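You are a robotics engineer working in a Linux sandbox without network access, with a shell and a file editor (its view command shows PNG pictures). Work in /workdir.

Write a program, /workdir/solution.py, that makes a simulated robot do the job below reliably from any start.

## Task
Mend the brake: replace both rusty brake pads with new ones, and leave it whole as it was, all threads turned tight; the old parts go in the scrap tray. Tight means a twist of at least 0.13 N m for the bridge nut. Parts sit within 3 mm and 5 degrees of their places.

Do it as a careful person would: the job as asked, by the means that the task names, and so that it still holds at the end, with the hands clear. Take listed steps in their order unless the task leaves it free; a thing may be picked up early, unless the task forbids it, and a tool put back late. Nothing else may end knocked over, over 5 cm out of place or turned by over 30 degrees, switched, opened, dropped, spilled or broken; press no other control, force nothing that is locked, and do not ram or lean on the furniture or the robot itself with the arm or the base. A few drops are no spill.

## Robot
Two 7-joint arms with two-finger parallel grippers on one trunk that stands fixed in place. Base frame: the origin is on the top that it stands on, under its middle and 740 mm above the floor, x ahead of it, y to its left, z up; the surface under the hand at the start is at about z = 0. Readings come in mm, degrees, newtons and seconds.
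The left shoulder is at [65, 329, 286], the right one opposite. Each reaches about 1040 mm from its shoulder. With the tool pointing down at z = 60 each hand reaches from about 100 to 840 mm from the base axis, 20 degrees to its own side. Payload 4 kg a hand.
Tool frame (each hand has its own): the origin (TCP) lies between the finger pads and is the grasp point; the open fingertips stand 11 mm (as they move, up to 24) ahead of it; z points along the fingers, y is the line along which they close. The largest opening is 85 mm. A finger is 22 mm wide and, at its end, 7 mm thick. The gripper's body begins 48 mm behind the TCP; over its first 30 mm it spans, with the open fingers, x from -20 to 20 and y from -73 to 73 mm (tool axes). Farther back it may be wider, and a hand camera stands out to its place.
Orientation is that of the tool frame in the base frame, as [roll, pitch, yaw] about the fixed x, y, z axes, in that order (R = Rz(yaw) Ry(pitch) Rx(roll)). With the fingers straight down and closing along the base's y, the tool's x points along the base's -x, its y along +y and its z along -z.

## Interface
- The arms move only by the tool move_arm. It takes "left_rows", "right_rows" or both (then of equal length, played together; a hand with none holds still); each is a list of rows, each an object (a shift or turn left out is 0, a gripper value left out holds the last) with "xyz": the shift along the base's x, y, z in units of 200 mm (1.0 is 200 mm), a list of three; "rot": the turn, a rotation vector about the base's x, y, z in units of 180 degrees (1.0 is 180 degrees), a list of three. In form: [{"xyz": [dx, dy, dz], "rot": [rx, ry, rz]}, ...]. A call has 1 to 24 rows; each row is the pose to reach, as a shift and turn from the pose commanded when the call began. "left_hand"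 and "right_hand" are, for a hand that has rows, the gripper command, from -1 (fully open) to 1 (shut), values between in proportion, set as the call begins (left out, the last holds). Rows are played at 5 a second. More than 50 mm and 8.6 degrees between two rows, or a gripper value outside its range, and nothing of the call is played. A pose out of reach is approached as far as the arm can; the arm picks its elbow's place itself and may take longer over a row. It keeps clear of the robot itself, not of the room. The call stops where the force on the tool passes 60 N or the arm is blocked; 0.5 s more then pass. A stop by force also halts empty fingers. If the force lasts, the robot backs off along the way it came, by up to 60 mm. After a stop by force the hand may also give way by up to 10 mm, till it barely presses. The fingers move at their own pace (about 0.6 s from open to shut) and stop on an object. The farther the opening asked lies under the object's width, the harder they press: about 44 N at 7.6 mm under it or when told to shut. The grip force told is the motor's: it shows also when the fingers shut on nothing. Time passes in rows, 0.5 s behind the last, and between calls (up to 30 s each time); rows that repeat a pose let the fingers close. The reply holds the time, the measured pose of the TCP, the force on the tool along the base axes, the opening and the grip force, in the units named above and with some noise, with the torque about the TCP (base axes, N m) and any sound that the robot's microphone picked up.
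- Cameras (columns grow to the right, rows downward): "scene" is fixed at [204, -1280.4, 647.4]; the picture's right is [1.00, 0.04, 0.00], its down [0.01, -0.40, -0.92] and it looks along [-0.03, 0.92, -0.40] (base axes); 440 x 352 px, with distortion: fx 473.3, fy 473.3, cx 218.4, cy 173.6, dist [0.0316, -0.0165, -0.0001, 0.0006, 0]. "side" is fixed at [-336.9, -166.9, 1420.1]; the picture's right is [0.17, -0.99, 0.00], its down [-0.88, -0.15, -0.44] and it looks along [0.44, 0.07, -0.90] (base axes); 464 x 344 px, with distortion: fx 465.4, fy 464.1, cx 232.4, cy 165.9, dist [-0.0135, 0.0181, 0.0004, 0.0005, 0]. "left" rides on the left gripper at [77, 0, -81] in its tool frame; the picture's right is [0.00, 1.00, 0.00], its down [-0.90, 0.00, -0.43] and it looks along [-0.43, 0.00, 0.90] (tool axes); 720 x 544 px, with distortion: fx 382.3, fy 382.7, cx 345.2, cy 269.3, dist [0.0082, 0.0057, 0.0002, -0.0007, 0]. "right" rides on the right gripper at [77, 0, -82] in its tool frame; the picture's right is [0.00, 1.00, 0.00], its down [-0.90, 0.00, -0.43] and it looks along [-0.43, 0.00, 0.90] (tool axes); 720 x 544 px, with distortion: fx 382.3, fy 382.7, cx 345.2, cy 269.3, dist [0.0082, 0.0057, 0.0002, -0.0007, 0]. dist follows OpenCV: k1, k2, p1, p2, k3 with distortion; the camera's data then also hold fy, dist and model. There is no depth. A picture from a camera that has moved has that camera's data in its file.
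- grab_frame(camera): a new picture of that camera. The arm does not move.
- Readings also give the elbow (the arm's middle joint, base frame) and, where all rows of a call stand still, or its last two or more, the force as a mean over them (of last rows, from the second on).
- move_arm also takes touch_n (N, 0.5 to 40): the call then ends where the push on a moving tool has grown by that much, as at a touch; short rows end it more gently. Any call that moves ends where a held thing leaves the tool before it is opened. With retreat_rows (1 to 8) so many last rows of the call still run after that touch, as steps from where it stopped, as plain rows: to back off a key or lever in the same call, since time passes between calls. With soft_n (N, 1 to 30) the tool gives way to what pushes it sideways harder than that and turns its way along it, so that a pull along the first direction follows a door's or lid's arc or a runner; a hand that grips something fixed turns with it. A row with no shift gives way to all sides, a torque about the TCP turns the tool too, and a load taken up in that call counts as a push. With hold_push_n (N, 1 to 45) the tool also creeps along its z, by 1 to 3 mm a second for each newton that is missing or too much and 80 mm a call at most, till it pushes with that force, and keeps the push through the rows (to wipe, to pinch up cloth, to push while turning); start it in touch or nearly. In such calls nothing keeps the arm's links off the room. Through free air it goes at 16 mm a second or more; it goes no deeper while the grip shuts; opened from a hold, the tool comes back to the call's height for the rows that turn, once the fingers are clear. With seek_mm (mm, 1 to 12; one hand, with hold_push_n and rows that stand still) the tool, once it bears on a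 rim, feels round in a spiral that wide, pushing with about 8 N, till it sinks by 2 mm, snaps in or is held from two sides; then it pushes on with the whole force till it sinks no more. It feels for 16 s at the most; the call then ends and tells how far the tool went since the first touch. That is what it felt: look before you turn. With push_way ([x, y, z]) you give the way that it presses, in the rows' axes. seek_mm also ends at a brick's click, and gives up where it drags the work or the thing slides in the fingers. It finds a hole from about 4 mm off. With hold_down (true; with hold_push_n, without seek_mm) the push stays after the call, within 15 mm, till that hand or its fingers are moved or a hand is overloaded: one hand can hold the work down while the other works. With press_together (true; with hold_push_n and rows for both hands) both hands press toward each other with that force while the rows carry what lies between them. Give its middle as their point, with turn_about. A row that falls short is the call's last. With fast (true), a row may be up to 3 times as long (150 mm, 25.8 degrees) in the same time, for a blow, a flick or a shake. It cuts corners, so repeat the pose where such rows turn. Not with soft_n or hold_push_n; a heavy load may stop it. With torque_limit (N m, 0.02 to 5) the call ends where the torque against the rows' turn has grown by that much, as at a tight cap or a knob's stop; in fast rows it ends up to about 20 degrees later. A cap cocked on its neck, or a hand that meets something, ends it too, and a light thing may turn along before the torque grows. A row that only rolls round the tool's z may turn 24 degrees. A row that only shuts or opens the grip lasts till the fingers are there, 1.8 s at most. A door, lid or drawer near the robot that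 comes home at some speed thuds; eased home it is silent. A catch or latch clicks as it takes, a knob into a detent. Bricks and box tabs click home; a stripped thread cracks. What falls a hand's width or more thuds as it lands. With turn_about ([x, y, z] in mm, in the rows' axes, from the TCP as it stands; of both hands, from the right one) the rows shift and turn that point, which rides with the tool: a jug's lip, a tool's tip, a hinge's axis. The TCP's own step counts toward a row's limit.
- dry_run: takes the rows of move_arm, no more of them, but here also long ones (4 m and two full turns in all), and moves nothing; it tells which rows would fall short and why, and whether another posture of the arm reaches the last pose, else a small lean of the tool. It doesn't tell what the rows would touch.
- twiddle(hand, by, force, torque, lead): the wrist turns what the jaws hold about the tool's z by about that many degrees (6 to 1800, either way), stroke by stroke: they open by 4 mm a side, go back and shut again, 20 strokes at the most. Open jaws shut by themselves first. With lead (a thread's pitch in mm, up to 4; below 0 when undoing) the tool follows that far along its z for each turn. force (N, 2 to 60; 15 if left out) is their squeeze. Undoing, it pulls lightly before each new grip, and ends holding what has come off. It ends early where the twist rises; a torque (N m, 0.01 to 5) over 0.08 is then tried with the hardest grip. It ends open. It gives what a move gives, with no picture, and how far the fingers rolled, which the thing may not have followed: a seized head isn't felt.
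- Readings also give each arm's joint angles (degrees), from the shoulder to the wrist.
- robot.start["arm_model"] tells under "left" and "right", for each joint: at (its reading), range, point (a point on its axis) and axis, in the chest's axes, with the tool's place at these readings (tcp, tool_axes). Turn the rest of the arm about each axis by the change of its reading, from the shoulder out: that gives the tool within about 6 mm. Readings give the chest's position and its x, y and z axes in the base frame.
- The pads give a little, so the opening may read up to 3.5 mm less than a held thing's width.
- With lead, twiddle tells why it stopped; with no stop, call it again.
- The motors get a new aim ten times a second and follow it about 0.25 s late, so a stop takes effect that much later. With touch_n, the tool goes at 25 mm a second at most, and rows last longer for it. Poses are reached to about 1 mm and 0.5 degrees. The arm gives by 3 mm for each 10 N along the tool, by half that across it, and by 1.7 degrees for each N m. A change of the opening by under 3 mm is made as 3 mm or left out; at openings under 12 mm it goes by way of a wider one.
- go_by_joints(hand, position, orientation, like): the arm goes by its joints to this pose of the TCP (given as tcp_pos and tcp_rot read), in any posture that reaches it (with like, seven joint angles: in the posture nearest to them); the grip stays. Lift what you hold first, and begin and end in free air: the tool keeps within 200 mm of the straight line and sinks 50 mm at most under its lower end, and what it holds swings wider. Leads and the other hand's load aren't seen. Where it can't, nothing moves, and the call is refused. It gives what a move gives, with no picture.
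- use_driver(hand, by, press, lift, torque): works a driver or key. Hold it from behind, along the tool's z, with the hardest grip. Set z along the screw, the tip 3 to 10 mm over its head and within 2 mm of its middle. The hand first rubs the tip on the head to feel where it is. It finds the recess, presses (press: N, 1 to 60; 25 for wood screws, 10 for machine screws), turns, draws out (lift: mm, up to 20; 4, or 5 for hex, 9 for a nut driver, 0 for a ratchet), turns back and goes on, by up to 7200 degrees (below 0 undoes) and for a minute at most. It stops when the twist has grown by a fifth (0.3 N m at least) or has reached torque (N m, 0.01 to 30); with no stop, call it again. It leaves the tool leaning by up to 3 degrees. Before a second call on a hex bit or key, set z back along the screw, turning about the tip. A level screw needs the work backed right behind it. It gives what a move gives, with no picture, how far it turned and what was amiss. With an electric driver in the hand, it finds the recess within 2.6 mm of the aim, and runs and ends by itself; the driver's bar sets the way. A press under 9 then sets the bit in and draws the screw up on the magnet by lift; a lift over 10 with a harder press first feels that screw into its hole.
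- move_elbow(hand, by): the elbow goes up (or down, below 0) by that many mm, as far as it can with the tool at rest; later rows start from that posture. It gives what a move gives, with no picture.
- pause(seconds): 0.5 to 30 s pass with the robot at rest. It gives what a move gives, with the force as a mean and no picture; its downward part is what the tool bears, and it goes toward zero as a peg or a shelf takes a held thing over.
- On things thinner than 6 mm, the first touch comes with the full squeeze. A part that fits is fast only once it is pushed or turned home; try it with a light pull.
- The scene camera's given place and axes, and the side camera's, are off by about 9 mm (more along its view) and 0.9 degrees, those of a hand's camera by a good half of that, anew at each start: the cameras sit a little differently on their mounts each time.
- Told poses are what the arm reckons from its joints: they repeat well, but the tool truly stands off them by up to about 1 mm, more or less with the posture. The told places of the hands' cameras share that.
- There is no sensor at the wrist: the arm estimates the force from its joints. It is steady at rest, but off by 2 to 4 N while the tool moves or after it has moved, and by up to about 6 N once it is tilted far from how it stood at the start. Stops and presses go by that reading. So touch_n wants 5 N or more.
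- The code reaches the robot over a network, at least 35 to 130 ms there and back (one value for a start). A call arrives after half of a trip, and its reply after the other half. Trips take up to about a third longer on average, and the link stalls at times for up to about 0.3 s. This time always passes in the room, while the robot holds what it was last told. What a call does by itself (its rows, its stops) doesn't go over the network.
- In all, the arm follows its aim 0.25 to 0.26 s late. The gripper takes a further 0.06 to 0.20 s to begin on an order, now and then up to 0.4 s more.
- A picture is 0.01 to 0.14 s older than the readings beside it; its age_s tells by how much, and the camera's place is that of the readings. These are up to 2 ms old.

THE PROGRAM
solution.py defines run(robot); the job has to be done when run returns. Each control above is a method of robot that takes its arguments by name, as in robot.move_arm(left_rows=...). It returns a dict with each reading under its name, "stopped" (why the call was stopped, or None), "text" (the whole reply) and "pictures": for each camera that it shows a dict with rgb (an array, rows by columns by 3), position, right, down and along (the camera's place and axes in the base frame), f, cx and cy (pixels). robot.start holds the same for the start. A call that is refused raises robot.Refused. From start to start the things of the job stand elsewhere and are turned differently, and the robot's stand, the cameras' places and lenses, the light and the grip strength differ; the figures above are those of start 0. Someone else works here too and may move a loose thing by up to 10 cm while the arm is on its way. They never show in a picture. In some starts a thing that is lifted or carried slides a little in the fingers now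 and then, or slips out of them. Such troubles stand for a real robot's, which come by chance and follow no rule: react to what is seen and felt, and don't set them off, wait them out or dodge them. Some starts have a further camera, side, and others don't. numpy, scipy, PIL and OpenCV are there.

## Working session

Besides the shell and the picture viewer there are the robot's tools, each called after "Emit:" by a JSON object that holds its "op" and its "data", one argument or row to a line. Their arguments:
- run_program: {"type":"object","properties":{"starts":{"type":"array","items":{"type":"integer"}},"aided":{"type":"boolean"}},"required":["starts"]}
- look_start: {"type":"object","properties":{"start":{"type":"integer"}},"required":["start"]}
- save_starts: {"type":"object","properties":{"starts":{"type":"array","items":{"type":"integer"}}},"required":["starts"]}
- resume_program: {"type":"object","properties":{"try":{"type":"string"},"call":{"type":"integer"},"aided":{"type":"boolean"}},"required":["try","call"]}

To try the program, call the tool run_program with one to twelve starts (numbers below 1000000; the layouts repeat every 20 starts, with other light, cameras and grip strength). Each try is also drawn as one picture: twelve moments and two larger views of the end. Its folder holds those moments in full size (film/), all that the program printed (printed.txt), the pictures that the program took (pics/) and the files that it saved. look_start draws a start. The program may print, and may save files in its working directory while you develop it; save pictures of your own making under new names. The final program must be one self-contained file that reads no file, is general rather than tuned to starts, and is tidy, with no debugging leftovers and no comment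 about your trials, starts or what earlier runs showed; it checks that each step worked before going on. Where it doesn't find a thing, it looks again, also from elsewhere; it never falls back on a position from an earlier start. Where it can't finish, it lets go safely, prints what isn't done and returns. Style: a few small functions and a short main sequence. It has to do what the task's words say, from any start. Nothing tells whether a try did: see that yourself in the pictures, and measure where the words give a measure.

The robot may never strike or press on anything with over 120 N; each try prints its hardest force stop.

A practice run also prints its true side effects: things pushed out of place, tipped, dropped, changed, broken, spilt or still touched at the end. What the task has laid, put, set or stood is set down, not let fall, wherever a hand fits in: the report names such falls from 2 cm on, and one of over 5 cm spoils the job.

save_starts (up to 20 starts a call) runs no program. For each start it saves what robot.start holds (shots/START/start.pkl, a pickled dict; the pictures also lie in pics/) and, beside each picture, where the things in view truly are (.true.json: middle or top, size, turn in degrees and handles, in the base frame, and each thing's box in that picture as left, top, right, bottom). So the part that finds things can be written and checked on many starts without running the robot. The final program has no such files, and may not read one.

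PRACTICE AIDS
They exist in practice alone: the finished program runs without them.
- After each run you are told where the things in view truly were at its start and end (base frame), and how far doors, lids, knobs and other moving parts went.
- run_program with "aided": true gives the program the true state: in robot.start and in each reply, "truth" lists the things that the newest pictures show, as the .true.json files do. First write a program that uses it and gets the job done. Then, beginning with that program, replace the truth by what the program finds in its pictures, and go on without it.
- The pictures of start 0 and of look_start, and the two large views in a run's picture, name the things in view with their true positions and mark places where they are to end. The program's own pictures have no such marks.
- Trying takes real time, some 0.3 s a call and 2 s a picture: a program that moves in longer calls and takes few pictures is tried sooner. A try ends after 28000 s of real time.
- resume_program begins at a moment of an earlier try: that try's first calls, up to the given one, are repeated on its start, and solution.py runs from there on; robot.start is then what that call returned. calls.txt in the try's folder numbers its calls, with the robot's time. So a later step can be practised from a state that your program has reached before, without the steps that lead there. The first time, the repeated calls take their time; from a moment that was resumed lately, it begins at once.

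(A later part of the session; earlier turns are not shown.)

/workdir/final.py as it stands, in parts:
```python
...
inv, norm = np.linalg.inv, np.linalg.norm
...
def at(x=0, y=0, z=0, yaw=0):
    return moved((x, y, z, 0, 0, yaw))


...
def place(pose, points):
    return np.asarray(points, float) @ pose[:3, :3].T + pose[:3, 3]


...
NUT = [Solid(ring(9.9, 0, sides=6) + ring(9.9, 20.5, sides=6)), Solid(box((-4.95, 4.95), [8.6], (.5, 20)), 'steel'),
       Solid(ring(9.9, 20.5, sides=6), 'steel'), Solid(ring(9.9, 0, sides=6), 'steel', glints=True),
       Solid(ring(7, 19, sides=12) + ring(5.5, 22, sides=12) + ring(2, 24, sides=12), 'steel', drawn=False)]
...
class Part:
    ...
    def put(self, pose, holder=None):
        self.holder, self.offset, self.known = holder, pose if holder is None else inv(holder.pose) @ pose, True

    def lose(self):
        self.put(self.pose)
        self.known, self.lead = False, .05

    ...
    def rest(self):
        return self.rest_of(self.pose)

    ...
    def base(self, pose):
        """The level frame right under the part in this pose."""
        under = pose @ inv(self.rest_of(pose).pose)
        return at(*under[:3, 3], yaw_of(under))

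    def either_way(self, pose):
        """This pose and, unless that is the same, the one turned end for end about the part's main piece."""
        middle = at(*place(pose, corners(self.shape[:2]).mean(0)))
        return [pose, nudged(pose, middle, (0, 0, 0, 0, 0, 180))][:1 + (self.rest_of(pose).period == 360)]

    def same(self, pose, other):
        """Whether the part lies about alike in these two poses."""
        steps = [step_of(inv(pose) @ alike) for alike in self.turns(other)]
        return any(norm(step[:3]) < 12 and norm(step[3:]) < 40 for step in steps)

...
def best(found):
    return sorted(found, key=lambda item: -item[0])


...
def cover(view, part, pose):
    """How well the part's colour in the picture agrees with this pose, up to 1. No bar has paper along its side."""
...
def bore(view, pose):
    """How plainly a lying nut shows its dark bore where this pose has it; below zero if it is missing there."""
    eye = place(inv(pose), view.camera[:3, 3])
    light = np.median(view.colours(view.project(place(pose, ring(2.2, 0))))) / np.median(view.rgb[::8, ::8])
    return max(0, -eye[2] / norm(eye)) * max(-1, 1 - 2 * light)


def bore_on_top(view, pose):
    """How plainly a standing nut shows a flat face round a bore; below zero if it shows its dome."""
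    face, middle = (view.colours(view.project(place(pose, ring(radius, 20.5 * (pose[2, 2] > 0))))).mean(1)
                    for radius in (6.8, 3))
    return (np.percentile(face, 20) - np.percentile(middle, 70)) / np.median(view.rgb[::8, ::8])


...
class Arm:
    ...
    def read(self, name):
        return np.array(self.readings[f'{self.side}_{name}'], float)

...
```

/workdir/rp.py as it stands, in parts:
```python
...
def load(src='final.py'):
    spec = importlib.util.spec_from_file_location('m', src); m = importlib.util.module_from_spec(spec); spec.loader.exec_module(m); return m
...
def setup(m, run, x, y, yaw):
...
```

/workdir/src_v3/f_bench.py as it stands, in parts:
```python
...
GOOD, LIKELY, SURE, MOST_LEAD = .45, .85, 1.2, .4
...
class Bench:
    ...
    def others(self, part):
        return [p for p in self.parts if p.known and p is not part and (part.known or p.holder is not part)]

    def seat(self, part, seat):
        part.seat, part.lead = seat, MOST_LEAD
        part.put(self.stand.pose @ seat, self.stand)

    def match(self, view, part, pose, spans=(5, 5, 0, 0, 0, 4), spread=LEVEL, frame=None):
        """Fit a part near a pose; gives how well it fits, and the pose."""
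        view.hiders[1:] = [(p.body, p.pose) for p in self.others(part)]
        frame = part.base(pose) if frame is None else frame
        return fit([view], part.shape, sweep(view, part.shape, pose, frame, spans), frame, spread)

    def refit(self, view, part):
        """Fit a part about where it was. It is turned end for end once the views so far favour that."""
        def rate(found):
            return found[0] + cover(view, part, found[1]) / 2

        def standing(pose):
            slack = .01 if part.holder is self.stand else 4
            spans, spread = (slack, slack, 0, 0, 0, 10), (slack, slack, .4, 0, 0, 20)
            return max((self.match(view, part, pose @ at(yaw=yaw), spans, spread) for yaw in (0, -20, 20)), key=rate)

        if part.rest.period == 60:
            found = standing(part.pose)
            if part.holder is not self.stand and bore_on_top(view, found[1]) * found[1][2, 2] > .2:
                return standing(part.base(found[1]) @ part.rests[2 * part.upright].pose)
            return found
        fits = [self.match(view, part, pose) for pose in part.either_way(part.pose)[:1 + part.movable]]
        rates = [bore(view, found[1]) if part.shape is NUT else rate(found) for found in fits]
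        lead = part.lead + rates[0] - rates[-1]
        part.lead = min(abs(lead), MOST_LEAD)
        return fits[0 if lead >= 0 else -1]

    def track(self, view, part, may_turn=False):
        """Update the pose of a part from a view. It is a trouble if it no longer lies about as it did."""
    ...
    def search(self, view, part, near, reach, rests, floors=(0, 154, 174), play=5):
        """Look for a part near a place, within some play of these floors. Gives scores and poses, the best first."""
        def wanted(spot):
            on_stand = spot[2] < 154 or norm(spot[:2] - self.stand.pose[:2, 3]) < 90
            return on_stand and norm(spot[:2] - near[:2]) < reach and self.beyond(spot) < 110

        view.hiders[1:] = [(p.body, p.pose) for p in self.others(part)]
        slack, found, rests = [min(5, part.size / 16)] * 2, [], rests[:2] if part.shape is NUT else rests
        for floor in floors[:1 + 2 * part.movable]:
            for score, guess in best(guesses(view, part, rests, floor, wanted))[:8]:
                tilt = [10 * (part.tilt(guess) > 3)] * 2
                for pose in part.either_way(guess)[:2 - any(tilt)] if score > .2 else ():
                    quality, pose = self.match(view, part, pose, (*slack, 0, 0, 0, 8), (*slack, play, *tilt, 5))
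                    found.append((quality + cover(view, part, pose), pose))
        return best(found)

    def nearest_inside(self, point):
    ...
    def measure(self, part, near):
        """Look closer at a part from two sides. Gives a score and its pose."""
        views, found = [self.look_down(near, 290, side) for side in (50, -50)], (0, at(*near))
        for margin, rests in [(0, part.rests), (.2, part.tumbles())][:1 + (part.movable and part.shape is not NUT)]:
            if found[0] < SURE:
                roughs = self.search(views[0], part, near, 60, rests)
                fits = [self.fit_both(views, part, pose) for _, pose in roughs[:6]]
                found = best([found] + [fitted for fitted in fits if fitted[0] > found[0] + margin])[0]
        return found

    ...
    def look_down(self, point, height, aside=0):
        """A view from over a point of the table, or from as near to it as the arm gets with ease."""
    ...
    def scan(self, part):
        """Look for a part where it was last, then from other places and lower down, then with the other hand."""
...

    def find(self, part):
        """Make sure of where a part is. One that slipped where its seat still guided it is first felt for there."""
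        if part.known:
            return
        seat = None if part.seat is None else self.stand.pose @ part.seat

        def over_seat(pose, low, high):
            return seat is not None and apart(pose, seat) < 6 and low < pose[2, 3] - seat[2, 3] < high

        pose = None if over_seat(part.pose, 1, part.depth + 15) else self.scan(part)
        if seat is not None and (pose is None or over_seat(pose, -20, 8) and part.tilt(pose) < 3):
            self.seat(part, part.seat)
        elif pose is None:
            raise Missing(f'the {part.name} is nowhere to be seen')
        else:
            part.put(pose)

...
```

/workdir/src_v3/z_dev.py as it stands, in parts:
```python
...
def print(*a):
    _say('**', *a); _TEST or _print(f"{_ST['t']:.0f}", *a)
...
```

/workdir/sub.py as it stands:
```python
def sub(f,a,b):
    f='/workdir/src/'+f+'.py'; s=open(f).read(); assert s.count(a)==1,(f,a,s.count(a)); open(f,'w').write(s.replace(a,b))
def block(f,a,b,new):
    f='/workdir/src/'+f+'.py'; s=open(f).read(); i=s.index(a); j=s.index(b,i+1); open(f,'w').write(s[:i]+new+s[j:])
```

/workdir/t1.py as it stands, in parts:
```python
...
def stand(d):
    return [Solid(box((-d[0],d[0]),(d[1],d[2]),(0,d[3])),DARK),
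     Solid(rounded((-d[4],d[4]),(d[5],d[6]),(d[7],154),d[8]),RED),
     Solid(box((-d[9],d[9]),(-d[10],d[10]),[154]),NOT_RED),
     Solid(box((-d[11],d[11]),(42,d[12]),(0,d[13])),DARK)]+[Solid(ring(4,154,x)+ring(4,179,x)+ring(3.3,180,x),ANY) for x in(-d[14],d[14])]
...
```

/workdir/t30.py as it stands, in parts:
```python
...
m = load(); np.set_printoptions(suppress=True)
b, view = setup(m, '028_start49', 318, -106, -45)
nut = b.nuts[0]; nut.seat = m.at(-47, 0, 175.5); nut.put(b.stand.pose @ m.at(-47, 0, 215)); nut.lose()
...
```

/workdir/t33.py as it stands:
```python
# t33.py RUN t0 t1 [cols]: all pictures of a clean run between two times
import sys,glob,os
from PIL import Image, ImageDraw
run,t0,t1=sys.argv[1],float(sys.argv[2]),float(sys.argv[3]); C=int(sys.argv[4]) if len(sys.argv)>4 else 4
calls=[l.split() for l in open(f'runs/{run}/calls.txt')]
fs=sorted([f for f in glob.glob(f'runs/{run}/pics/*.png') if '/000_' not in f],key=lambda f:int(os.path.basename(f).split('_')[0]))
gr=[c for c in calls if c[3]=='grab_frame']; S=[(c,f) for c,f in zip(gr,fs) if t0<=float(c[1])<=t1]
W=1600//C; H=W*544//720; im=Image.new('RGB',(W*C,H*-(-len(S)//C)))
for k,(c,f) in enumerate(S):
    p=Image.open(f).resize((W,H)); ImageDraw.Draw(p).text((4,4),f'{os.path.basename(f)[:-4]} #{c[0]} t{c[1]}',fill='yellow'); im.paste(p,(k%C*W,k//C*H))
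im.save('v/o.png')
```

View /workdir/v/o.png

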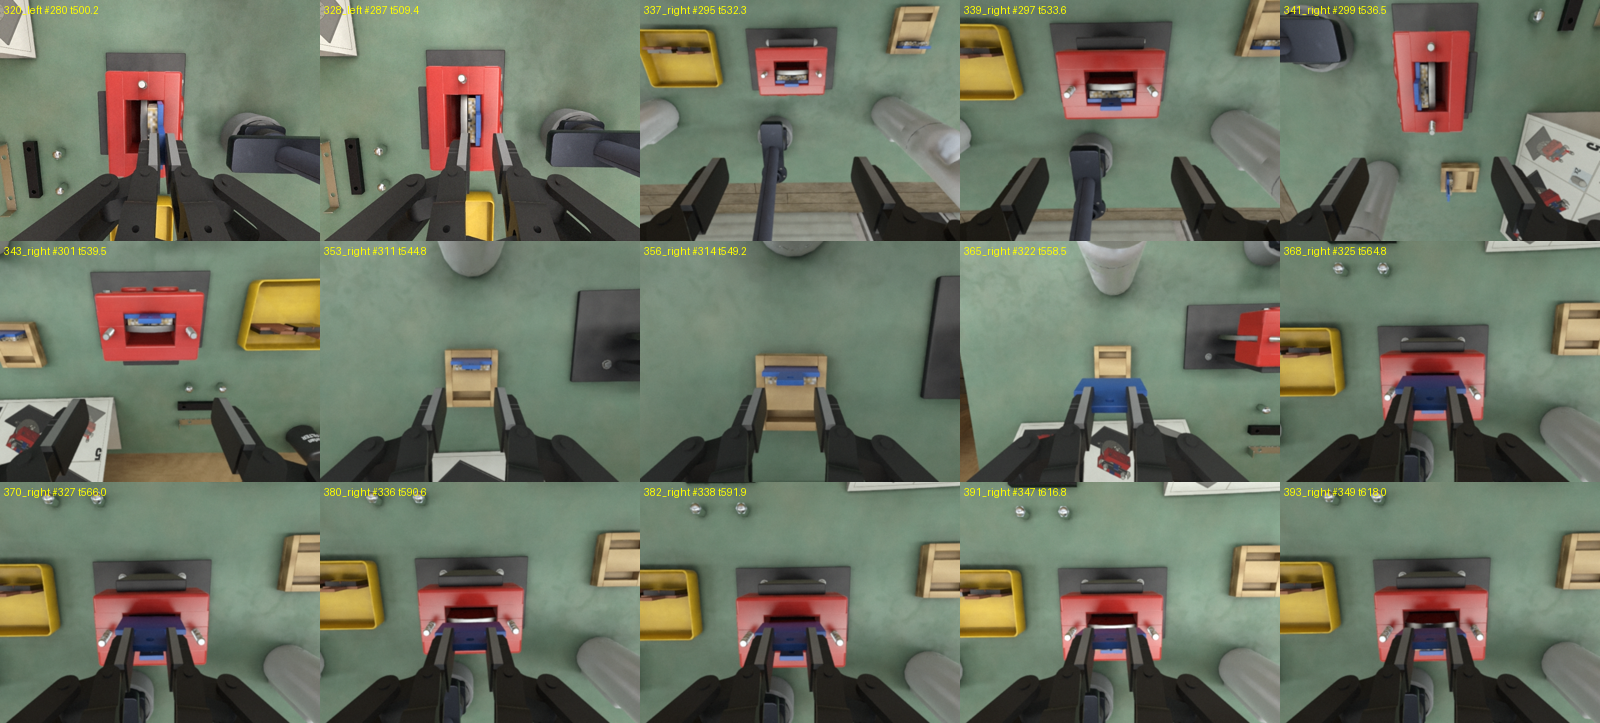

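```bash
cd /workdir; grep -h "choose .* new pad" runs/02[45]_*/trace.txt | awk '{print $4,$7,$8}' | sort | uniq -c; for r in runs/02[345]_*; do grep -A9 "choose .* new pad w24 rest0>0" $r/trace.txt | grep -E "choose|load|insert|\*\*" | cut -c1-130 | sed "s|^|${r:5} |"; done | head -50
```

```text
     15 left w24 rest0>0
     35 left w5 rest0>0
      2 right w24 rest0>0
      5 right w5 rest0>0
023_start16 1197 #753 choose left new pad w24 rest0>0 lean 0>0 twist -83 68 [-348  170    0] [  0  12 111] cpu 114
023_start16 1215 #766   load new pad q0.91 [ 0.3  1.1  0.7  1.  -0.1 -0. ] err [0.3 1.7 1. ] -1.0
023_start16 1220 #768   load new pad q0.90 [ 0.1 -0.1  0.1 -0.  -0.  -0. ] err [-1.1  0.4 -0.2] -0.2
023_start16 1221 #770   load new pad q0.90 [ 0.  0.  0.  0.  0. -0.] err [-1.   0.5  0.6] -0.2
023_start16 1227 #774 inserted new pad 111.8 [0.5 1.7 0.9]
024_start25 500 #290 choose left new pad w24 rest0>0 lean 0>0 twist -95 54 [235  99   8] [  0  12 111] cpu 30
024_start25 518 #303   load new pad q0.90 [ 0.   1.2  0.7  1.1  0.  -0. ] 
024_start25 525 #306   load new pad q0.91 [-0.   0.   0.2  0.1  0.  -0. ] 
024_start25 526 #308   load new pad q0.91 [-0.  -0.   0.1  0.   0.  -0. ] 
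024_start25 533 #312 inserted new pad 112.1 [0.9 0.7 0.4]
024_start26 620 #355 choose left new pad w24 rest0>0 lean 0>0 twist -86 68 [-90 300   0] [  0  12 111] cpu 37
024_start26 638 #368   load new pad q0.91 [ 0.1  0.9  0.4  0.9 -0.  -0. ] 
024_start26 642 #370   load new pad q0.91 [ 0.1 -0.1  0.3  0.  -0.1  0. ] 
024_start26 644 #372   load new pad q0.91 [ 0.  -0.1  0.1  0.  -0.   0. ] 
024_start27 619 #345 choose left new pad w24 rest0>0 lean 15>15 twist 58 -104 [233 -36   8] [  0  12 111] cpu 34
024_start27 637 #358   load new pad q0.74 [ -0.6  -0.7 -13.6  -0.5   0.2  -0.1] 
024_start27 643 #361   load new pad q0.82 [ 0.3 -0.8 -3.6 -1.7 -0.2 -0.1] 
024_start27 645 #362 ** the new pad slipped out of the fingers
024_start27 658 #368 choose left new pad w5 rest0>0 lean 0>0 twist -29 -29 [  0  12 111] [  0  12 111] cpu 38
024_start27 790 #472 choose left new pad w24 rest0>0 lean 0>0 twist -76 61 [-190  239    0] [  0  12 111] cpu 71
024_start27 792 #474 ** the new pad does not lie as it did
024_start27 808 #480 choose left new pad w5 rest0>0 lean 0>0 twist 14 -29 [-181  241    0] [  0  12 111] cpu 74
024_start27 824 #493   load new pad q0.76 [ 1.5 -0.3  0.3 -0.1 -1.2  0. ] 
024_start27 827 #495   load new pad q0.80 [-2.2 -0.1  0.4 -0.   1.9 -0. ] 
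024_start28 521 #294 choose left new pad w24 rest0>0 lean 0>0 twist -74 48 [250 -62   8] [  0  12 111] cpu 29
024_start28 539 #307   load new pad q0.86 [-0.1  1.2  0.9  1.   0.1 -0. ] 
024_start28 544 #309   load new pad q0.91 [-0.2 -0.1  0.2  0.1  0.1 -0. ] 
024_start28 545 #311   load new pad q0.92 [-0.1  0.   0.1  0.2  0.  -0. ] 
024_start31 586 #333 choose left new pad w24 rest0>0 lean 0>0 twist -109 71 [193  50   8] [  0  12 111] cpu 37
024_start31 605 #347   load new pad q0.89 [ 0.1 -0.7 -2.3  0.1 -0.1 -0. ] 
024_start31 612 #350   load new pad q0.88 [-0.1 -0.  -0.1 -0.3  0.  -0. ] 
024_start31 613 #352   load new pad q0.90 [-0.   0.1 -0.2 -0.1  0.  -0. ] 
024_start32 543 #314 choose left new pad w24 rest0>0 lean 0>0 twist 52 -111 [208 122   8] [  0  12 111] cpu 40
024_start32 559 #327   load new pad q0.86 [-0.  -0.8 -0.2 -0.3  0.  -0. ] 
024_start32 566 #330   load new pad q0.91 [-0.   0.2  0.2  0.1  0.   0. ] 
024_start32 567 #332   load new pad q0.93 [-0.   0.   0.1 -0.1  0.   0. ] 
024_start32 573 #336 inserted new pad 115.8 [ 0.  -0.1 -0.3]
024_start34 522 #295 choose left new pad w24 rest0>0 lean 15>15 twist -63 76 [ 235 -104    8] [  0  12 111] cpu 29
024_start34 540 #308   load new pad q0.83 [-0.   1.2  0.1  0.4  0.  -0. ] 
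024_start34 545 #310   load new pad q0.71 [-0.   0.   2.1 -1.6  0.  -0. ] 
024_start34 546 #312   load new pad q0.84 [ 0.  -1.3 -2.6  0.2  0.   0. ] 
024_start34 552 #316 inserted new pad 110.5 [-0.9 -0.1  1.5]
025_start35 576 #327 choose left new pad w24 rest0>0 lean 15>15 twist 72 -100 [232  11   8] [  0  12 111] cpu 35
025_start35 594 #340   load new pad q0.63 [ 0.2 -0.6  0.1 -0.6 -0.1  0. ] 
025_start35 600 #343   load new pad q0.87 [ 0.1  0.2  0.1  0.  -0.   0. ] 
025_start35 602 #345   load new pad q0.90 [ 0.   0.   0.1 -0.1 -0.   0. ] 
025_start35 609 #349 inserted new pad 111.4 [-2.2 -0.4  0.8]
025_start37 551 #327 choose right new pad w24 rest0>0 lean 15>15 twist -179 2 [282  38   8] [-240  181   -1] cpu 32
025_start37 572 #340   load new pad q0.83 [ 0.   1.3  0.1  1.1 -0.  -0. ] 
025_start37 578 #342   load new pad q0.82 [ 0.   0.1  0.   0.2 -0.  -0. ] 
```

```bash
cd /workdir; python3 - <<'E'
from sub import *
sub('f_bench','''    def seat(self, part, seat):
''','''    def is_twin(self, part, pose):
        """Whether another part of the same kind is known to lie like this."""
        return any(other.name == part.name and part.same(other.pose, pose) for other in self.others(part))

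    def seat(self, part, seat):
''')
sub('f_bench','''                    found.append((quality + cover(view, part, pose), pose))
        return best(found)
''','''                    found.append((quality + cover(view, part, pose), pose))
        return best(fitted for fitted in found if not self.is_twin(part, fitted[1]))
''')
sub('f_bench','''                found = best([found] + [fitted for fitted in fits if fitted[0] > found[0] + margin])[0]
''','''                found = best([found] + [(score, pose) for score, pose in fits
                                        if score > found[0] + margin and not self.is_twin(part, pose)])[0]
''')
sub('f_bench','''    def find(self, part):
''','''    def on_stud(self, nut, seat):
        """Whether a look from straight above shows a nut on its stud."""
        view = self.look_down(seat[:3, 3], 300)
        self.track(view, self.stand)
        quality, pose = self.fit_standing(view, nut, self.stand.pose @ nut.seat, .01)
        return quality + cover(view, nut, pose) > LIKELY

    def find(self, part):
''')
sub('f_bench','''        pose = None if over_seat(part.pose, 1, part.depth + 15) else self.scan(part)
''','''        guided = over_seat(part.pose, 1, part.depth + 15)
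        in_seat = guided or part.shape is NUT and over_seat(part.pose, -20, 150) and self.on_stud(part, seat)
        pose = None if in_seat else self.scan(part)
''')
s=open('src/f_bench.py').read()
a=s.index('    def refit('); b=s.index('        lead = part.lead + rates[0]')
s=s[:a]+'''    def fit_standing(self, view, nut, pose, slack):
        """Fit a standing nut within some slack of its place, however it is turned."""
        spans, spread = (slack, slack, 0, 0, 0, 10), (slack, slack, .4, 0, 0, 20)
        return max((self.match(view, nut, pose @ at(yaw=yaw), spans, spread) for yaw in (0, -20, 20)),
                   key=lambda found: found[0] + cover(view, nut, found[1]) / 2)

    def refit(self, view, part):
        """Fit a part about where it was. It is turned end for end once the views so far favour that."""
        if part.rest.period == 60:
            found = self.fit_standing(view, part, part.pose, .01 if part.holder is self.stand else 4)
            if part.holder is not self.stand and bore_on_top(view, found[1]) * found[1][2, 2] > .2:
                return self.fit_standing(view, part, part.base(found[1]) @ part.rests[2 * part.upright].pose, 4)
            return found
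        fits = [self.match(view, part, pose) for pose in part.either_way(part.pose)[:1 + part.movable]]
        rates = [bore(view, pose) if part.shape is NUT else quality + cover(view, part, pose) / 2
                 for quality, pose in fits]
'''+s[b:]
open('src/f_bench.py','w').write(s)
sub('f_bench','''    def on_stud(self, nut, seat):
        """Whether a look from straight above shows a nut on its stud."""
        view = self.look_down(seat[:3, 3], 300)
''','''    def on_stud(self, nut):
        """Whether a look from straight above shows a nut on its stud."""
        view = self.look_down(nut.pose[:3, 3], 300)
''')
sub('f_bench','self.on_stud(part, seat)','self.on_stud(part)')
E
sh build.sh; awk 'length>120{print FILENAME": "FNR": "length}' final.py
cat > t34.py <<'E'
from rp import *
m = load(); np.set_printoptions(suppress=True)
b, view = setup(m, '028_start49', 318, -106, -45)
nut = b.nuts[0]; nut.seat = m.at(-47, 0, 175.5); nut.put(b.stand.pose @ m.at(-47, 0, 215)); nut.lose()
for i in (155, 158, 162, 193, 197, 228, 260, 312, 355, 411):
    v = view(i); b.track(v, b.stand); q, p = b.fit_standing(v, nut, b.stand.pose @ nut.seat, .01)
    print(i, (m.inv(b.stand.pose) @ v.tool)[:3, 3].round(), round(q, 2), round(m.cover(v, nut, p), 2))
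it = iter([view(158), view(162)]); b.look_down = lambda *a: next(it)
s, p = b.measure(nut, m.place(b.stand.pose, (60, 0, 162))); print(s, (m.inv(b.stand.pose) @ p)[:3, 3].round())
E
python3 t34.py
```

```text
1622 solution.py
calibrated 0.81 [ 318.4 -105.2    0.     0.     0.   -44.4]
155 [-47.   2. 400.] 0.69 0.39
158 [ 46.  51. 290.] 0.71 0.25
162 [ 48. -49. 290.] 0.71 0.34
193 [101.  -9. 289.] 0.65 0.36
197 [ 100. -110.  292.] 0.32 0.11
228 [ 99. -11. 290.] 0.66 0.34
260 [ 48.  49. 292.] 0.65 0.27
312 [ 99. -11. 291.] 0.68 0.37
355 [101. -11. 289.] 0.51 0.32
411 [ 49.  50. 291.] 0.71 0.24
0.5398036569862042 [ 69.  -7. 179.]
```

Emit:
{"op": "run_program", "data": {
  "starts": [49,57,54],
  "aided": false
}}

```text
start 49: the program ran to its end; ended at 1364 s after 772 calls; force stops 0; side effects: none; picture: runs/029_start49/film.png
truly, at the start (base frame, mm): new brake pad middle [432.0, -297.0, 42.0], turned -61.0 degrees; new brake pad middle [481.0, -270.0, 42.0], turned -61.0 degrees; pad retainer clip middle [318.0, -106.0, 164.0], turned -45.0 degrees; black caliper bridge middle [318.0, -106.0, 162.0], turned -45.0 degrees; bridge nut middle [285.0, -73.0, 180.0], turned -45.0 degrees; bridge nut middle [351.0, -139.0, 180.0], turned -45.0 degrees; rusty brake pad middle [310.0, -114.0, 145.0], turned -45.0 degrees; rusty brake pad middle [326.0, -98.0, 145.0], turned 135.0 degrees; scrap top [134.0, 92.0, 4.0], turned -45.0 degrees; brake stand middle [322.0, -102.0, 90.0], turned -45.0 degrees; slotted pad block middle [457.0, -283.0, 11.0], turned -61.0 degrees; brake leaflet middle [736.0, -229.0, 133.0], turned -49.0 degrees
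truly, at the end (base frame, mm): new brake pad middle [309.0, -113.0, 145.0], turned -45.0 degrees; new brake pad middle [326.0, -96.0, 145.0], turned 135.0 degrees; pad retainer clip middle [318.0, -105.0, 164.0], turned -45.0 degrees; black caliper bridge middle [317.0, -104.0, 162.0], turned -45.0 degrees; bridge nut middle [284.0, -71.0, 180.0], turned 70.0 degrees; bridge nut middle [350.0, -137.0, 180.0], turned 132.0 degrees; rusty brake pad middle [177.0, 80.0, 38.0], turned -44.0 degrees; rusty brake pad middle [125.0, 131.0, 38.0], turned 135.0 degrees; scrap top [134.0, 92.0, 4.0], turned -45.0 degrees; brake stand middle [321.0, -101.0, 90.0], turned -45.0 degrees; slotted pad block middle [457.0, -283.0, 11.0], turned -61.0 degrees
237 the bridge nut slipped out of the fingers
270 the bridge nut does not lie as it did
715 the clip does not lie as it did
1364 it found no way there; nothing moved
1364 the brake is mended

start 57: the program ran to its end; ended at 902 s after 526 calls; force stops 0; side effects: none; picture: runs/029_start57/film.png
truly, at the start (base frame, mm): new brake pad middle [240.0, -332.0, 42.0], turned -90.0 degrees; new brake pad middle [296.0, -333.0, 42.0], turned -90.0 degrees; pad retainer clip middle [200.0, -50.0, 164.0], turned -90.0 degrees; black caliper bridge middle [200.0, -50.0, 162.0], turned -90.0 degrees; bridge nut middle [200.0, -3.0, 180.0], turned -90.0 degrees; bridge nut middle [200.0, -97.0, 180.0], turned -90.0 degrees; rusty brake pad middle [188.0, -50.0, 145.0], turned -90.0 degrees; rusty brake pad middle [212.0, -50.0, 145.0], turned 90.0 degrees; scrap top [210.0, 220.0, 4.0], turned -90.0 degrees; brake leaflet middle [511.0, -357.0, 133.0], turned -89.0 degrees; slotted pad block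 middle [268.0, -332.0, 11.0], turned -90.0 degrees; brake stand middle [205.0, -50.0, 90.0], turned -90.0 degrees
truly, at the end (base frame, mm): new brake pad middle [282.0, -257.0, 7.0], turned -121.0 degrees; new brake pad middle [188.0, -50.0, 145.0], turned -90.0 degrees; pad retainer clip middle [500.0, 90.0, 10.0], turned -89.0 degrees; black caliper bridge middle [440.0, 80.0, 6.0], turned -90.0 degrees; bridge nut middle [382.0, 29.0, 12.0], turned 60.0 degrees; bridge nut middle [372.0, 100.0, 12.0], turned 60.0 degrees; rusty brake pad middle [232.0, 184.0, 38.0], turned -90.0 degrees; rusty brake pad middle [235.0, 252.0, 38.0], turned 90.0 degrees; scrap top [210.0, 220.0, 4.0], turned -90.0 degrees; brake stand middle [205.0, -50.0, 90.0], turned -90.0 degrees
570 the new pad slipped out of the fingers
608 the fingers did not shut squarely on the new pad
655 the fingers did not shut squarely on the new pad
701 the fingers did not shut squarely on the new pad
747 the fingers did not shut squarely on the new pad
794 the fingers did not shut squarely on the new pad
842 the fingers did not shut squarely on the new pad
888 the fingers did not shut squarely on the new pad
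902 not done: put in a new pad, put on the clip, put on the bridge, screw on a nut, screw on a nut

start 54: the program ran to its end; ended at 951 s after 521 calls; force stops 0; side effects: none; picture: runs/029_start54/film.png
truly, at the start (base frame, mm): new brake pad middle [94.0, -185.0, 42.0], turned -52.0 degrees; new brake pad middle [138.0, -151.0, 42.0], turned -52.0 degrees; pad retainer clip middle [200.0, 50.0, 164.0], turned -90.0 degrees; black caliper bridge middle [200.0, 50.0, 162.0], turned -90.0 degrees; bridge nut middle [200.0, 97.0, 180.0], turned -90.0 degrees; bridge nut middle [200.0, 3.0, 180.0], turned -90.0 degrees; rusty brake pad middle [188.0, 50.0, 145.0], turned -90.0 degrees; rusty brake pad middle [212.0, 50.0, 145.0], turned 90.0 degrees; scrap top [210.0, 320.0, 4.0], turned -90.0 degrees; brake stand middle [205.0, 50.0, 90.0], turned -90.0 degrees; brake leaflet middle [489.0, -233.0, 133.0], turned -92.0 degrees; slotted pad block middle [116.0, -168.0, 11.0], turned -52.0 degrees; black spin-on filter middle [550.0, 470.0, 41.0], turned -90.0 degrees
truly, at the end (base frame, mm): new brake pad middle [210.0, 51.0, 145.0], turned 90.0 degrees; new brake pad middle [188.0, 51.0, 145.0], turned -90.0 degrees; pad retainer clip middle [199.0, 50.0, 164.0], turned -90.0 degrees; black caliper bridge middle [199.0, 50.0, 162.0], turned -90.0 degrees; bridge nut middle [199.0, 98.0, 180.0], turned -164.0 degrees; bridge nut middle [199.0, 4.0, 180.0], turned -172.0 degrees; rusty brake pad middle [235.0, 283.0, 38.0], turned 90.0 degrees; rusty brake pad middle [238.0, 354.0, 38.0], turned 90.0 degrees; scrap top [210.0, 320.0, 4.0], turned -90.0 degrees; brake stand middle [204.0, 51.0, 90.0], turned -90.0 degrees
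520 the new pad does not lie as it did
537 the new pad does not lie as it did
951 the brake is mended
```

```bash
cd /workdir; cat tr.sh; sh tr.sh 029_start57 515 705 170; echo; sh tr.sh 029_start49 228 420 150 | head -50
```

```text
# tr.sh RUN from to  : trace between two sim times
awk -v a=$2 -v b=$3 '$1>=a && $1<=b' /workdir/runs/$1/trace.txt | grep -vE "  fit brake|  dry |search .* \[\]$|q0.00 " | cut -c1-${4:-165}
517 #292   sits new pad True [0.66, 0.68, 0.67] 
517 #292 ===== mount new pad cpu 29
547 #306 calibrated right [ 79.05   2.32 -81.39 -19.93 -19.6   88.35] 
547 #314 choose right new pad w24 rest0>0 lean 15>15 twist -179 -76 [282  37   8] [ -1  12 111] cpu 32
553 #316   fit new pad z190 q0.58 lead 0.11 
557 #319   fit new pad z120 q0.59 lead 0.26 
562 #324   took new pad 23.9 [-1.5 -0.3  0.4]
566 #327   load new pad q0.82 [ 0.1  2.   0.3  0.9 -0.1  0. ] 
570 #328   !! heard: thud | stopped in row 14 (right hand): the held thing left the tool; 
570 #328 ** the new pad slipped out of the fingers
578 #336   search new pad at [113  22 400] [(1.85, ''), (1.37, '')]
581 #342 measure new pad 1.90 tilt 0 [192  51   7] 
596 #347 choose right new pad w24 rest2>0 lean 50>40 twist -22 3 [192  51   7] [-240  180    0] cpu 43
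599 #349   fit new pad z126 q0.58 lead 0.40 
605 #352   !! the right wrist leant on something, up to 13 N
605 #353   fit new pad z58 q0.58 lead 0.40 
606 #354   !! the right wrist leant on something, up to 10 N
607 #355   !! the right wrist leant on something, up to 10 N
608 #357   !! the right wrist leant on something, up to 4 N
608 #357 ** the fingers did not shut squarely on the new pad
627 #365   search new pad at [157  65 400] [(1.86, ''), (0.81, '')]
630 #371 measure new pad 1.89 tilt 0 [192  51   7] 
645 #376 choose right new pad w24 rest2>0 lean 40>50 twist -24 3 [192  51   7] [-240  180    0] cpu 53
648 #378   fit new pad z130 q0.61 lead 0.40 
652 #381   fit new pad z62 q0.45 lead 0.40 
655 #384 ** the fingers did not shut squarely on the new pad
672 #392   search new pad at [157  64 400] [(1.86, ''), (0.78, '')]
676 #398 measure new pad 1.91 tilt 0 [192  51   7] 
690 #403 choose right new pad w24 rest2>0 lean 40>50 twist -24 3 [192  51   7] [-240  180    0] cpu 64
693 #405   fit new pad z131 q0.62 lead 0.40 
698 #408   fit new pad z62 q0.53 lead 0.40 
701 #411 ** the fingers did not shut squarely on the new pad

236 #118   load bridge nut q0.16 [ 0.  0.  0.  0. -0. -0.] 
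236 #119 choose left bridge nut w17 rest0>0 lean 0>0 twist 110 -6 [-47  -1 235] [-50 180   0] cpu 14
237 #120   !! stopped in row 1 (left hand): the held thing left the tool; 
237 #120 ** the bridge nut slipped out of the fingers
254 #132   search bridge nut at [-46   3 400] [(0.96, ''), (0.74, '')]
258 #138 measure bridge nut 1.09 tilt 0 [-55  31 154] 
268 #143 choose left bridge nut w17 rest0>0 lean 0>0 twist -44 -5 [-55  31 154] [-10 180   0] cpu 20
270 #145   fit bridge nut z291 q0.82 lead 0.05 
270 #145 ** the bridge nut does not lie as it did
282 #154 choose left bridge nut w17 rest2>2 lean 0>0 twist -46 -5 [-54  33 178] [-10 180  24] cpu 23
285 #156   fit bridge nut z297 q0.77 lead 0.05 
289 #159   fit bridge nut z227 q0.79 lead 0.05 
295 #164   took bridge nut 16.6 [-0.9  0.2 -0.5]
298 #167   load bridge nut q0.45 [-0. -0.  0. -0.  0. -0.] 
302 #169   load bridge nut q0.47 [ 0.   0.  -1.8 -0.  -0.   0. ] 
308 #175   fit bridge nut z82 q0.41 lead 0.05 
308 #175 ===== remove_nut bridge nut cpu 24
321 #182   fit bridge nut z306 q0.57 lead 0.40 
326 #185   fit bridge nut z235 q0.65 lead 0.40 
332 #190   took bridge nut 17.0 [ 1.5 -0.2 -0.2]
```

```bash
cd /workdir; cat ev.py; python3 ev.py 029_start57 347 358;  python3 ev.py 029_start57 378 386; python3 t33.py 029_start57 555 656 5
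```

```text
import pickle,sys,numpy as np
np.set_printoptions(precision=1,suppress=True,linewidth=220)
L=pickle.load(open(f'runs/{sys.argv[1]}/log.pkl','rb')); a,b=int(sys.argv[2]),int(sys.argv[3])
for e in L['events']:
    if a<=e['n']<=b:
        r=e['r']; kw=dict(e['kw']); side='right' if any(k.startswith('right') for k in kw) else 'left'
        rows=kw.pop(side+'_rows',None); rs=f"{rows[0]}x {np.array(rows[1]['xyz'])*200} {np.array(rows[1]['rot'])*180}" if rows else ''
        kw={k:(round(v,2) if isinstance(v,float) else v) for k,v in kw.items()}
        if side+'_tcp_pos' in r: print(e['n'],f"{r['t']:.0f}",e['k'][:4],side[0],rs,kw or '','->',np.array(r[side+'_tcp_pos']),'yaw',r[side+'_tcp_rot'][2],'F',np.array(r[side+'_force']),'Tz',r[side+'_wrist_torque'][2],'w',r[side+'_gripper_width'],(r['stopped'] or '')[:40])
        else: print(e['n'],e['k'],kw)
347 dry_run {}
348 599 move r 13x [  19.8  -86.1 -324. ] [  2.6  51.8 -51.8] {'right_hand': 0.15} -> [ 329.4 -286.1  126.2] yaw -30.3 F [-2.8  0.5  2.2] Tz -0.06 w 35.6 
349 grab_frame {'camera': 'right'}
350 600 move r 1x [-0.7  1.  -1.2] [-0.3 -0.2 -0.2]  -> [ 329.7 -285.6  125.1] yaw -30.8 F [-1.7  0.5  2.3] Tz -0.02 w 35.6 
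351 603 move r 14x [ -0.   -0.  -68.1] [-0. -0. -0.] {'touch_n': 10} -> [ 329.  -285.3   84.9] yaw -30.6 F [-1.6  0.8  2.3] Tz 0.0 w 35.6 stopped in row 10 (right hand): the forc
352 605 move r 6x [ -0.   -0.  -27.9] [-0. -0. -0.] {'touch_n': 10} -> [ 328.9 -285.    57.5] yaw -30.8 F [-1.5  0.7  3.6] Tz 0.09 w 35.6 
353 grab_frame {'camera': 'right'}
354 606 move r 1x [-1.  -0.  -2.4] [0.4 0.2 0. ]  -> [ 327.9 -284.4   55.4] yaw -30.4 F [-3.   2.1  3.6] Tz 0.16 w 35.6 
355 607 move r 3x [ -0.   -0.  -13.3] [-0. -0. -0.] {'touch_n': 10} -> [ 328.3 -285.2   44.9] yaw -30.5 F [-2.3  1.6 11.9] Tz 0.06 w 35.9 
356 608 move r 1x [ 0.   0.  -2.8] [0. 0. 0.] {'touch_n': 10} -> [ 328.5 -285.1   44.7] yaw -30.9 F [-3.1  1.3 18.4] Tz 0.07 w 35.9 
357 608 move r 6x [-19.2  11.3 -18.7] [0. 0. 0.] {'touch_n': 10} -> [ 328.  -285.    44.7] yaw -31.1 F [-2.7  1.1  6. ] Tz 0.01 w 35.9 stopped in row 3 (right hand): the force
358 610 move r 1x [0. 0. 0.] [0. 0. 0.] {'right_hand': -0.13} -> [ 327.8 -285.    44.5] yaw -30.5 F [-2.6  1.1  2.4] Tz -0.03 w 48.1 
378 grab_frame {'camera': 'right'}
379 649 move r 1x [-0.7  0.6 -0.8] [-0.3 -0.4 -0.1]  -> [ 325.4 -282.8  130.2] yaw -30.6 F [-1.9  0.2  2.2] Tz -0.05 w 35.6 
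380 652 move r 14x [ -0.   -0.  -68.5] [-0. -0. -0.] {'touch_n': 10} -> [ 325.2 -282.1   61.5] yaw -30.6 F [-0.1  0.6  2. ] Tz 0.22 w 35.6 
381 grab_frame {'camera': 'right'}
382 653 move r 1x [-1.4 -0.3 -1.8] [ 0.4  0.1 -0. ]  -> [ 324.  -282.9   60.4] yaw -30.3 F [0.6 0.6 3.4] Tz 0.18 w 35.6 
383 654 move r 3x [ -0.   -0.  -13.7] [-0. -0. -0.] {'touch_n': 10} -> [ 324.3 -283.    46.6] yaw -30.3 F [-2.4 -0.3  3.8] Tz 0.03 w 35.6 
384 655 move r 5x [-13.8   8.1 -19.1] [0. 0. 0.] {'touch_n': 10} -> [ 324.7 -283.2   46.6] yaw -30.3 F [-0.8 -1.7  2.5] Tz -0.04 w 35.6 stopped in row 3 (right hand): the force
385 656 move r 1x [0. 0. 0.] [0. 0. 0.] {'right_hand': -0.12} -> [ 324.4 -283.1   46.6] yaw -30.3 F [-2.1 -0.8  1.3] Tz -0.05 w 47.6 
386 666 move r 23x [  0.    0.  233.4] [0. 0. 0.] {'touch_n': 20} -> [ 323.8 -283.5  280. ] yaw -30.3 F [-1.7  0.3  0.5] Tz -0.11 w 47.6 
```

View /workdir/v/o.png

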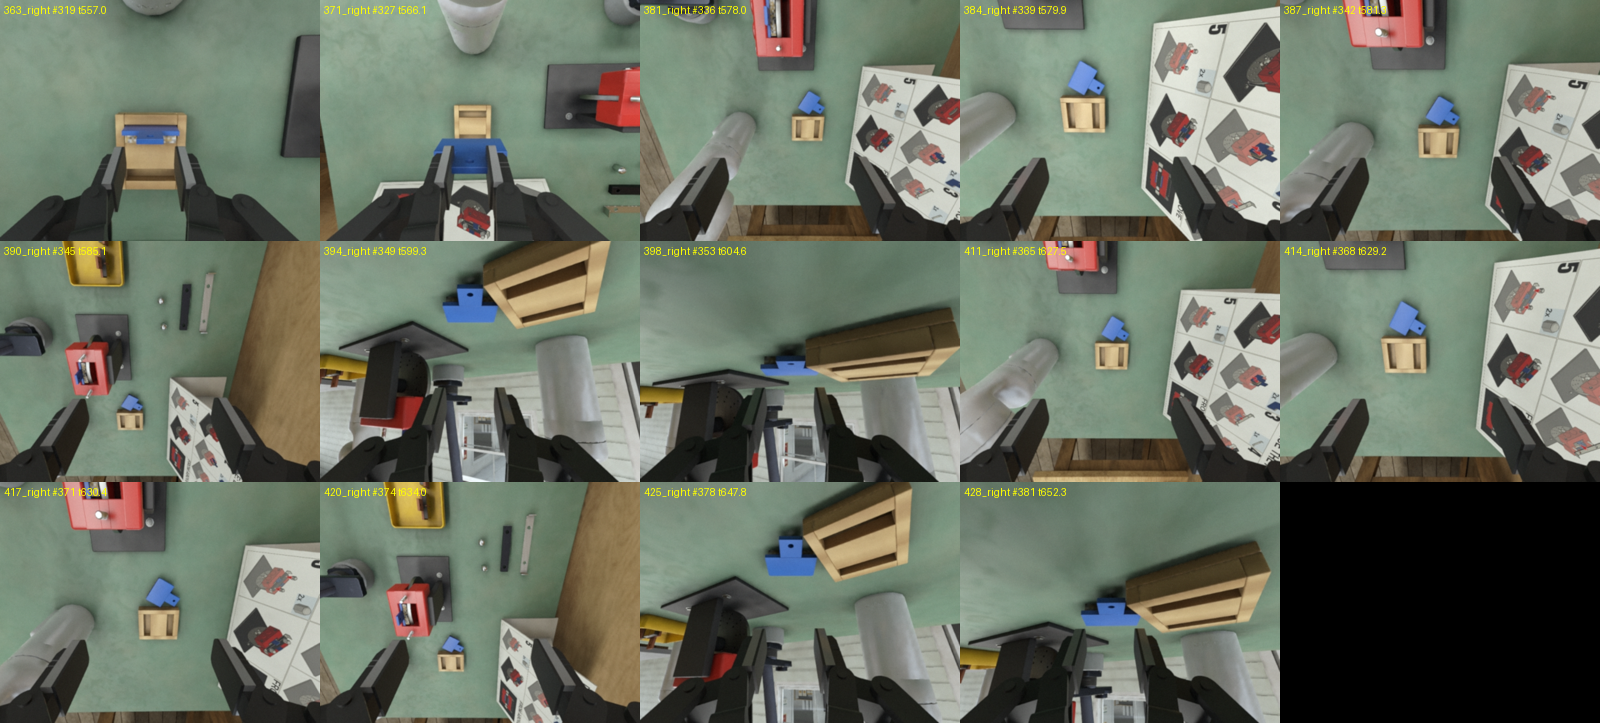

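```bash
cd /workdir; grep -E "new pad" runs/029_start54/trace.txt | grep -v "load" | cut -c1-170; echo; sh tr.sh 029_start49 700 1010 140 | grep -vE "load|took|fit" | head -40
```

```text
36 #15 ===== find new pad cpu 2
48 #20   search new pad at [230   1 401] [(1.19, ''), (1.0, '')]
52 #26 measure new pad 1.26 tilt 0 [202 -60   8] 
52 #26 ===== find new pad cpu 4
60 #31   search new pad at [229   0 400] [(1.01, ''), (0.77, '')]
63 #37 measure new pad 1.44 tilt 0 [ 236 -104    8] 
475 #264 ===== mount new pad cpu 24
481 #267 choose left new pad w5 rest0>0 lean 0>0 twist 29 -24 [202 -59   8] [  0 -12 111] cpu 26
484 #269   fit new pad z188 q0.82 lead 0.35 
488 #272   fit new pad z119 q0.83 lead 0.40 
494 #277   took new pad 4.8 [-0.3  1.1  1.4]
508 #288 inserted new pad 111.5 [-1.1  2.1  1.6]
510 #291   sits new pad True [0.84, 0.6, 0.72] 
510 #291 ===== mount new pad cpu 28
516 #294 choose left new pad w24 rest0>0 lean 15>15 twist -63 76 [ 236 -102    8] [  0  12 111] cpu 30
520 #296   fit new pad z192 q0.56 lead 0.05 
520 #296 ** the new pad does not lie as it did
534 #302 choose left new pad w24 rest0>0 lean 15>15 twist 117 50 [ 242 -109    8] [  0  12 111] cpu 32
537 #304   fit new pad z190 q0.73 lead 0.40 
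537 #304 ** the new pad does not lie as it did
553 #310 choose left new pad w24 rest0>0 lean 15>15 twist 117 -104 [ 236 -103    8] [  0  12 111] cpu 34
556 #312   fit new pad z190 q0.64 lead 0.40 
561 #315   fit new pad z120 q0.75 lead 0.40 
567 #320   took new pad 24.1 [-0.7  0.4  0.9]
586 #332 inserted new pad 111.6 [-1.6  0.2  0.9]
588 #335   sits new pad True [0.76, 0.53, 0.27] 

700 #412   sits new pad True [0.85, 0.61, 0.62] 
700 #412 ===== mount clip cpu 47
706 #415 choose right clip w20 rest0>0 lean 0>0 twist 77 -99 [-221  178    1] [  0   0 154] cpu 48
715 #420 ** the clip does not lie as it did
738 #428   search clip at [-220  178  402] [(1.86, ''), (1.73, '')]
745 #434 measure clip 1.81 tilt 0 [-297  118    1] 
752 #437 choose right clip w2 rest0>0 lean 0>0 twist -25 -13 [-297  118    1] [-220  190    0] cpu 56
788 #461 choose right clip w20 rest0>0 lean 0>0 twist 77 -99 [-220  190    0] [  0   0 154] cpu 59
822 #483 inserted clip 153.5 [-1.1  0.2  0.4]
824 #486   sits clip True [0.92, 0.49, 0.59] 
824 #486 ===== mount bridge cpu 62
847 #493 choose left bridge w22 rest0>0 lean 0>0 twist -14 17 [ -9 251   1] [  0   0 156] cpu 63
874 #514 inserted bridge 156.8 [ 0.1 -0.1 -0.4]
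876 #517   sits bridge True [0.52, 0.44, 0.44] 
876 #517 ===== mount_nut bridge nut cpu 66
887 #524 choose left bridge nut w17 rest2>2 lean 0>0 twist -4 -7 [ -9 181  24] [-160  180   24] cpu 68
922 #550 choose left bridge nut w17 rest2>2 lean 25>35 twist -48 -17 [-159  179   24] [-31 220  19] cpu 73
961 #575   search bridge nut at [-30 219 400] [(1.28, ''), (1.11, '')]
966 #581 measure bridge nut 1.14 tilt 0 [-40 215   9] 
985 #591 choose left bridge nut w20 rest1>1 lean 0>0 twist -8 22 [-41 215   9] [-169  175    9] cpu 84
```

```bash
cd /workdir; cat t18.py; cat t21.py
```

```text
from dev import *
import time,collections
G=load_src(*ALL); stats=collections.defaultdict(list)
for run in sys.argv[1:]:
    L,V=load_log(run,G['View'])
    for line in open(f'runs/{run}/trace.txt'):
        if '  fit ' not in line: continue
        n=int(line.split()[1][1:]); name=line.split('  fit ')[1].split(' z')[0]
        v=V[n]; b=bench_at(G,v); ps=[p for p in b.parts if p.name==name and p.known and p.holder is not v.arm]
        if not ps: continue
        part=min(ps,key=lambda p:G['apart'](p.pose,v.tool))
        if part.holder is b.stand: continue
        calls=[]; S=b.search
        def search(*a): r=S(*a); calls.append(round(r[0][0],2) if r else None); return r
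        b.search=search; before=part.pose; t=time.process_time(); res=''
        try: b.track(v,part)
        except G['Trouble'] as e: res=str(e)
        q,p=b.match(v,part,part.pose,(.1,.1,0,0,0,0)); c=G['cover'](v,part,part.pose)
        stats[name].append((q,c,len(calls),time.process_time()-t))
        if res or not part.upright and name=='bridge nut': print(run,n,name,f'z{v.tool[2,3]:.0f} q{q:.2f} c{c:.2f}',calls,res,f'lead {part.lead:.2f}',part.known,G['step_of'](np.linalg.inv(before)@part.pose).round(1))
for k,s in stats.items(): s=np.array(s); print(k,len(s),'q',np.percentile(s[:,0],[0,10,50]),'cover',np.percentile(s[:,1],[0,10,50]),'searches',s[:,2].sum(),'cpu',s[:,3].sum().round(1))
from dev import *
G=load_src(*ALL); ims=[]
for a in sys.argv[1:]:
    run,ns=a.split(':')
    L,V=load_log(run,G['View']); N=[l['n'] for l in L['views']]
    for n in ns.split(','):
        n=max(k for k in N if k<=int(n)); v=V[n]; im=cv2.resize(np.ascontiguousarray(v.raw[...,::-1]),(600,453),interpolation=cv2.INTER_AREA)
        cv2.putText(im,f"{run} {n} z{v.tool[2,3]:.0f}",(3,14),0,.45,(0,255,255),1); ims.append(im)
sheet(ims,2)
```

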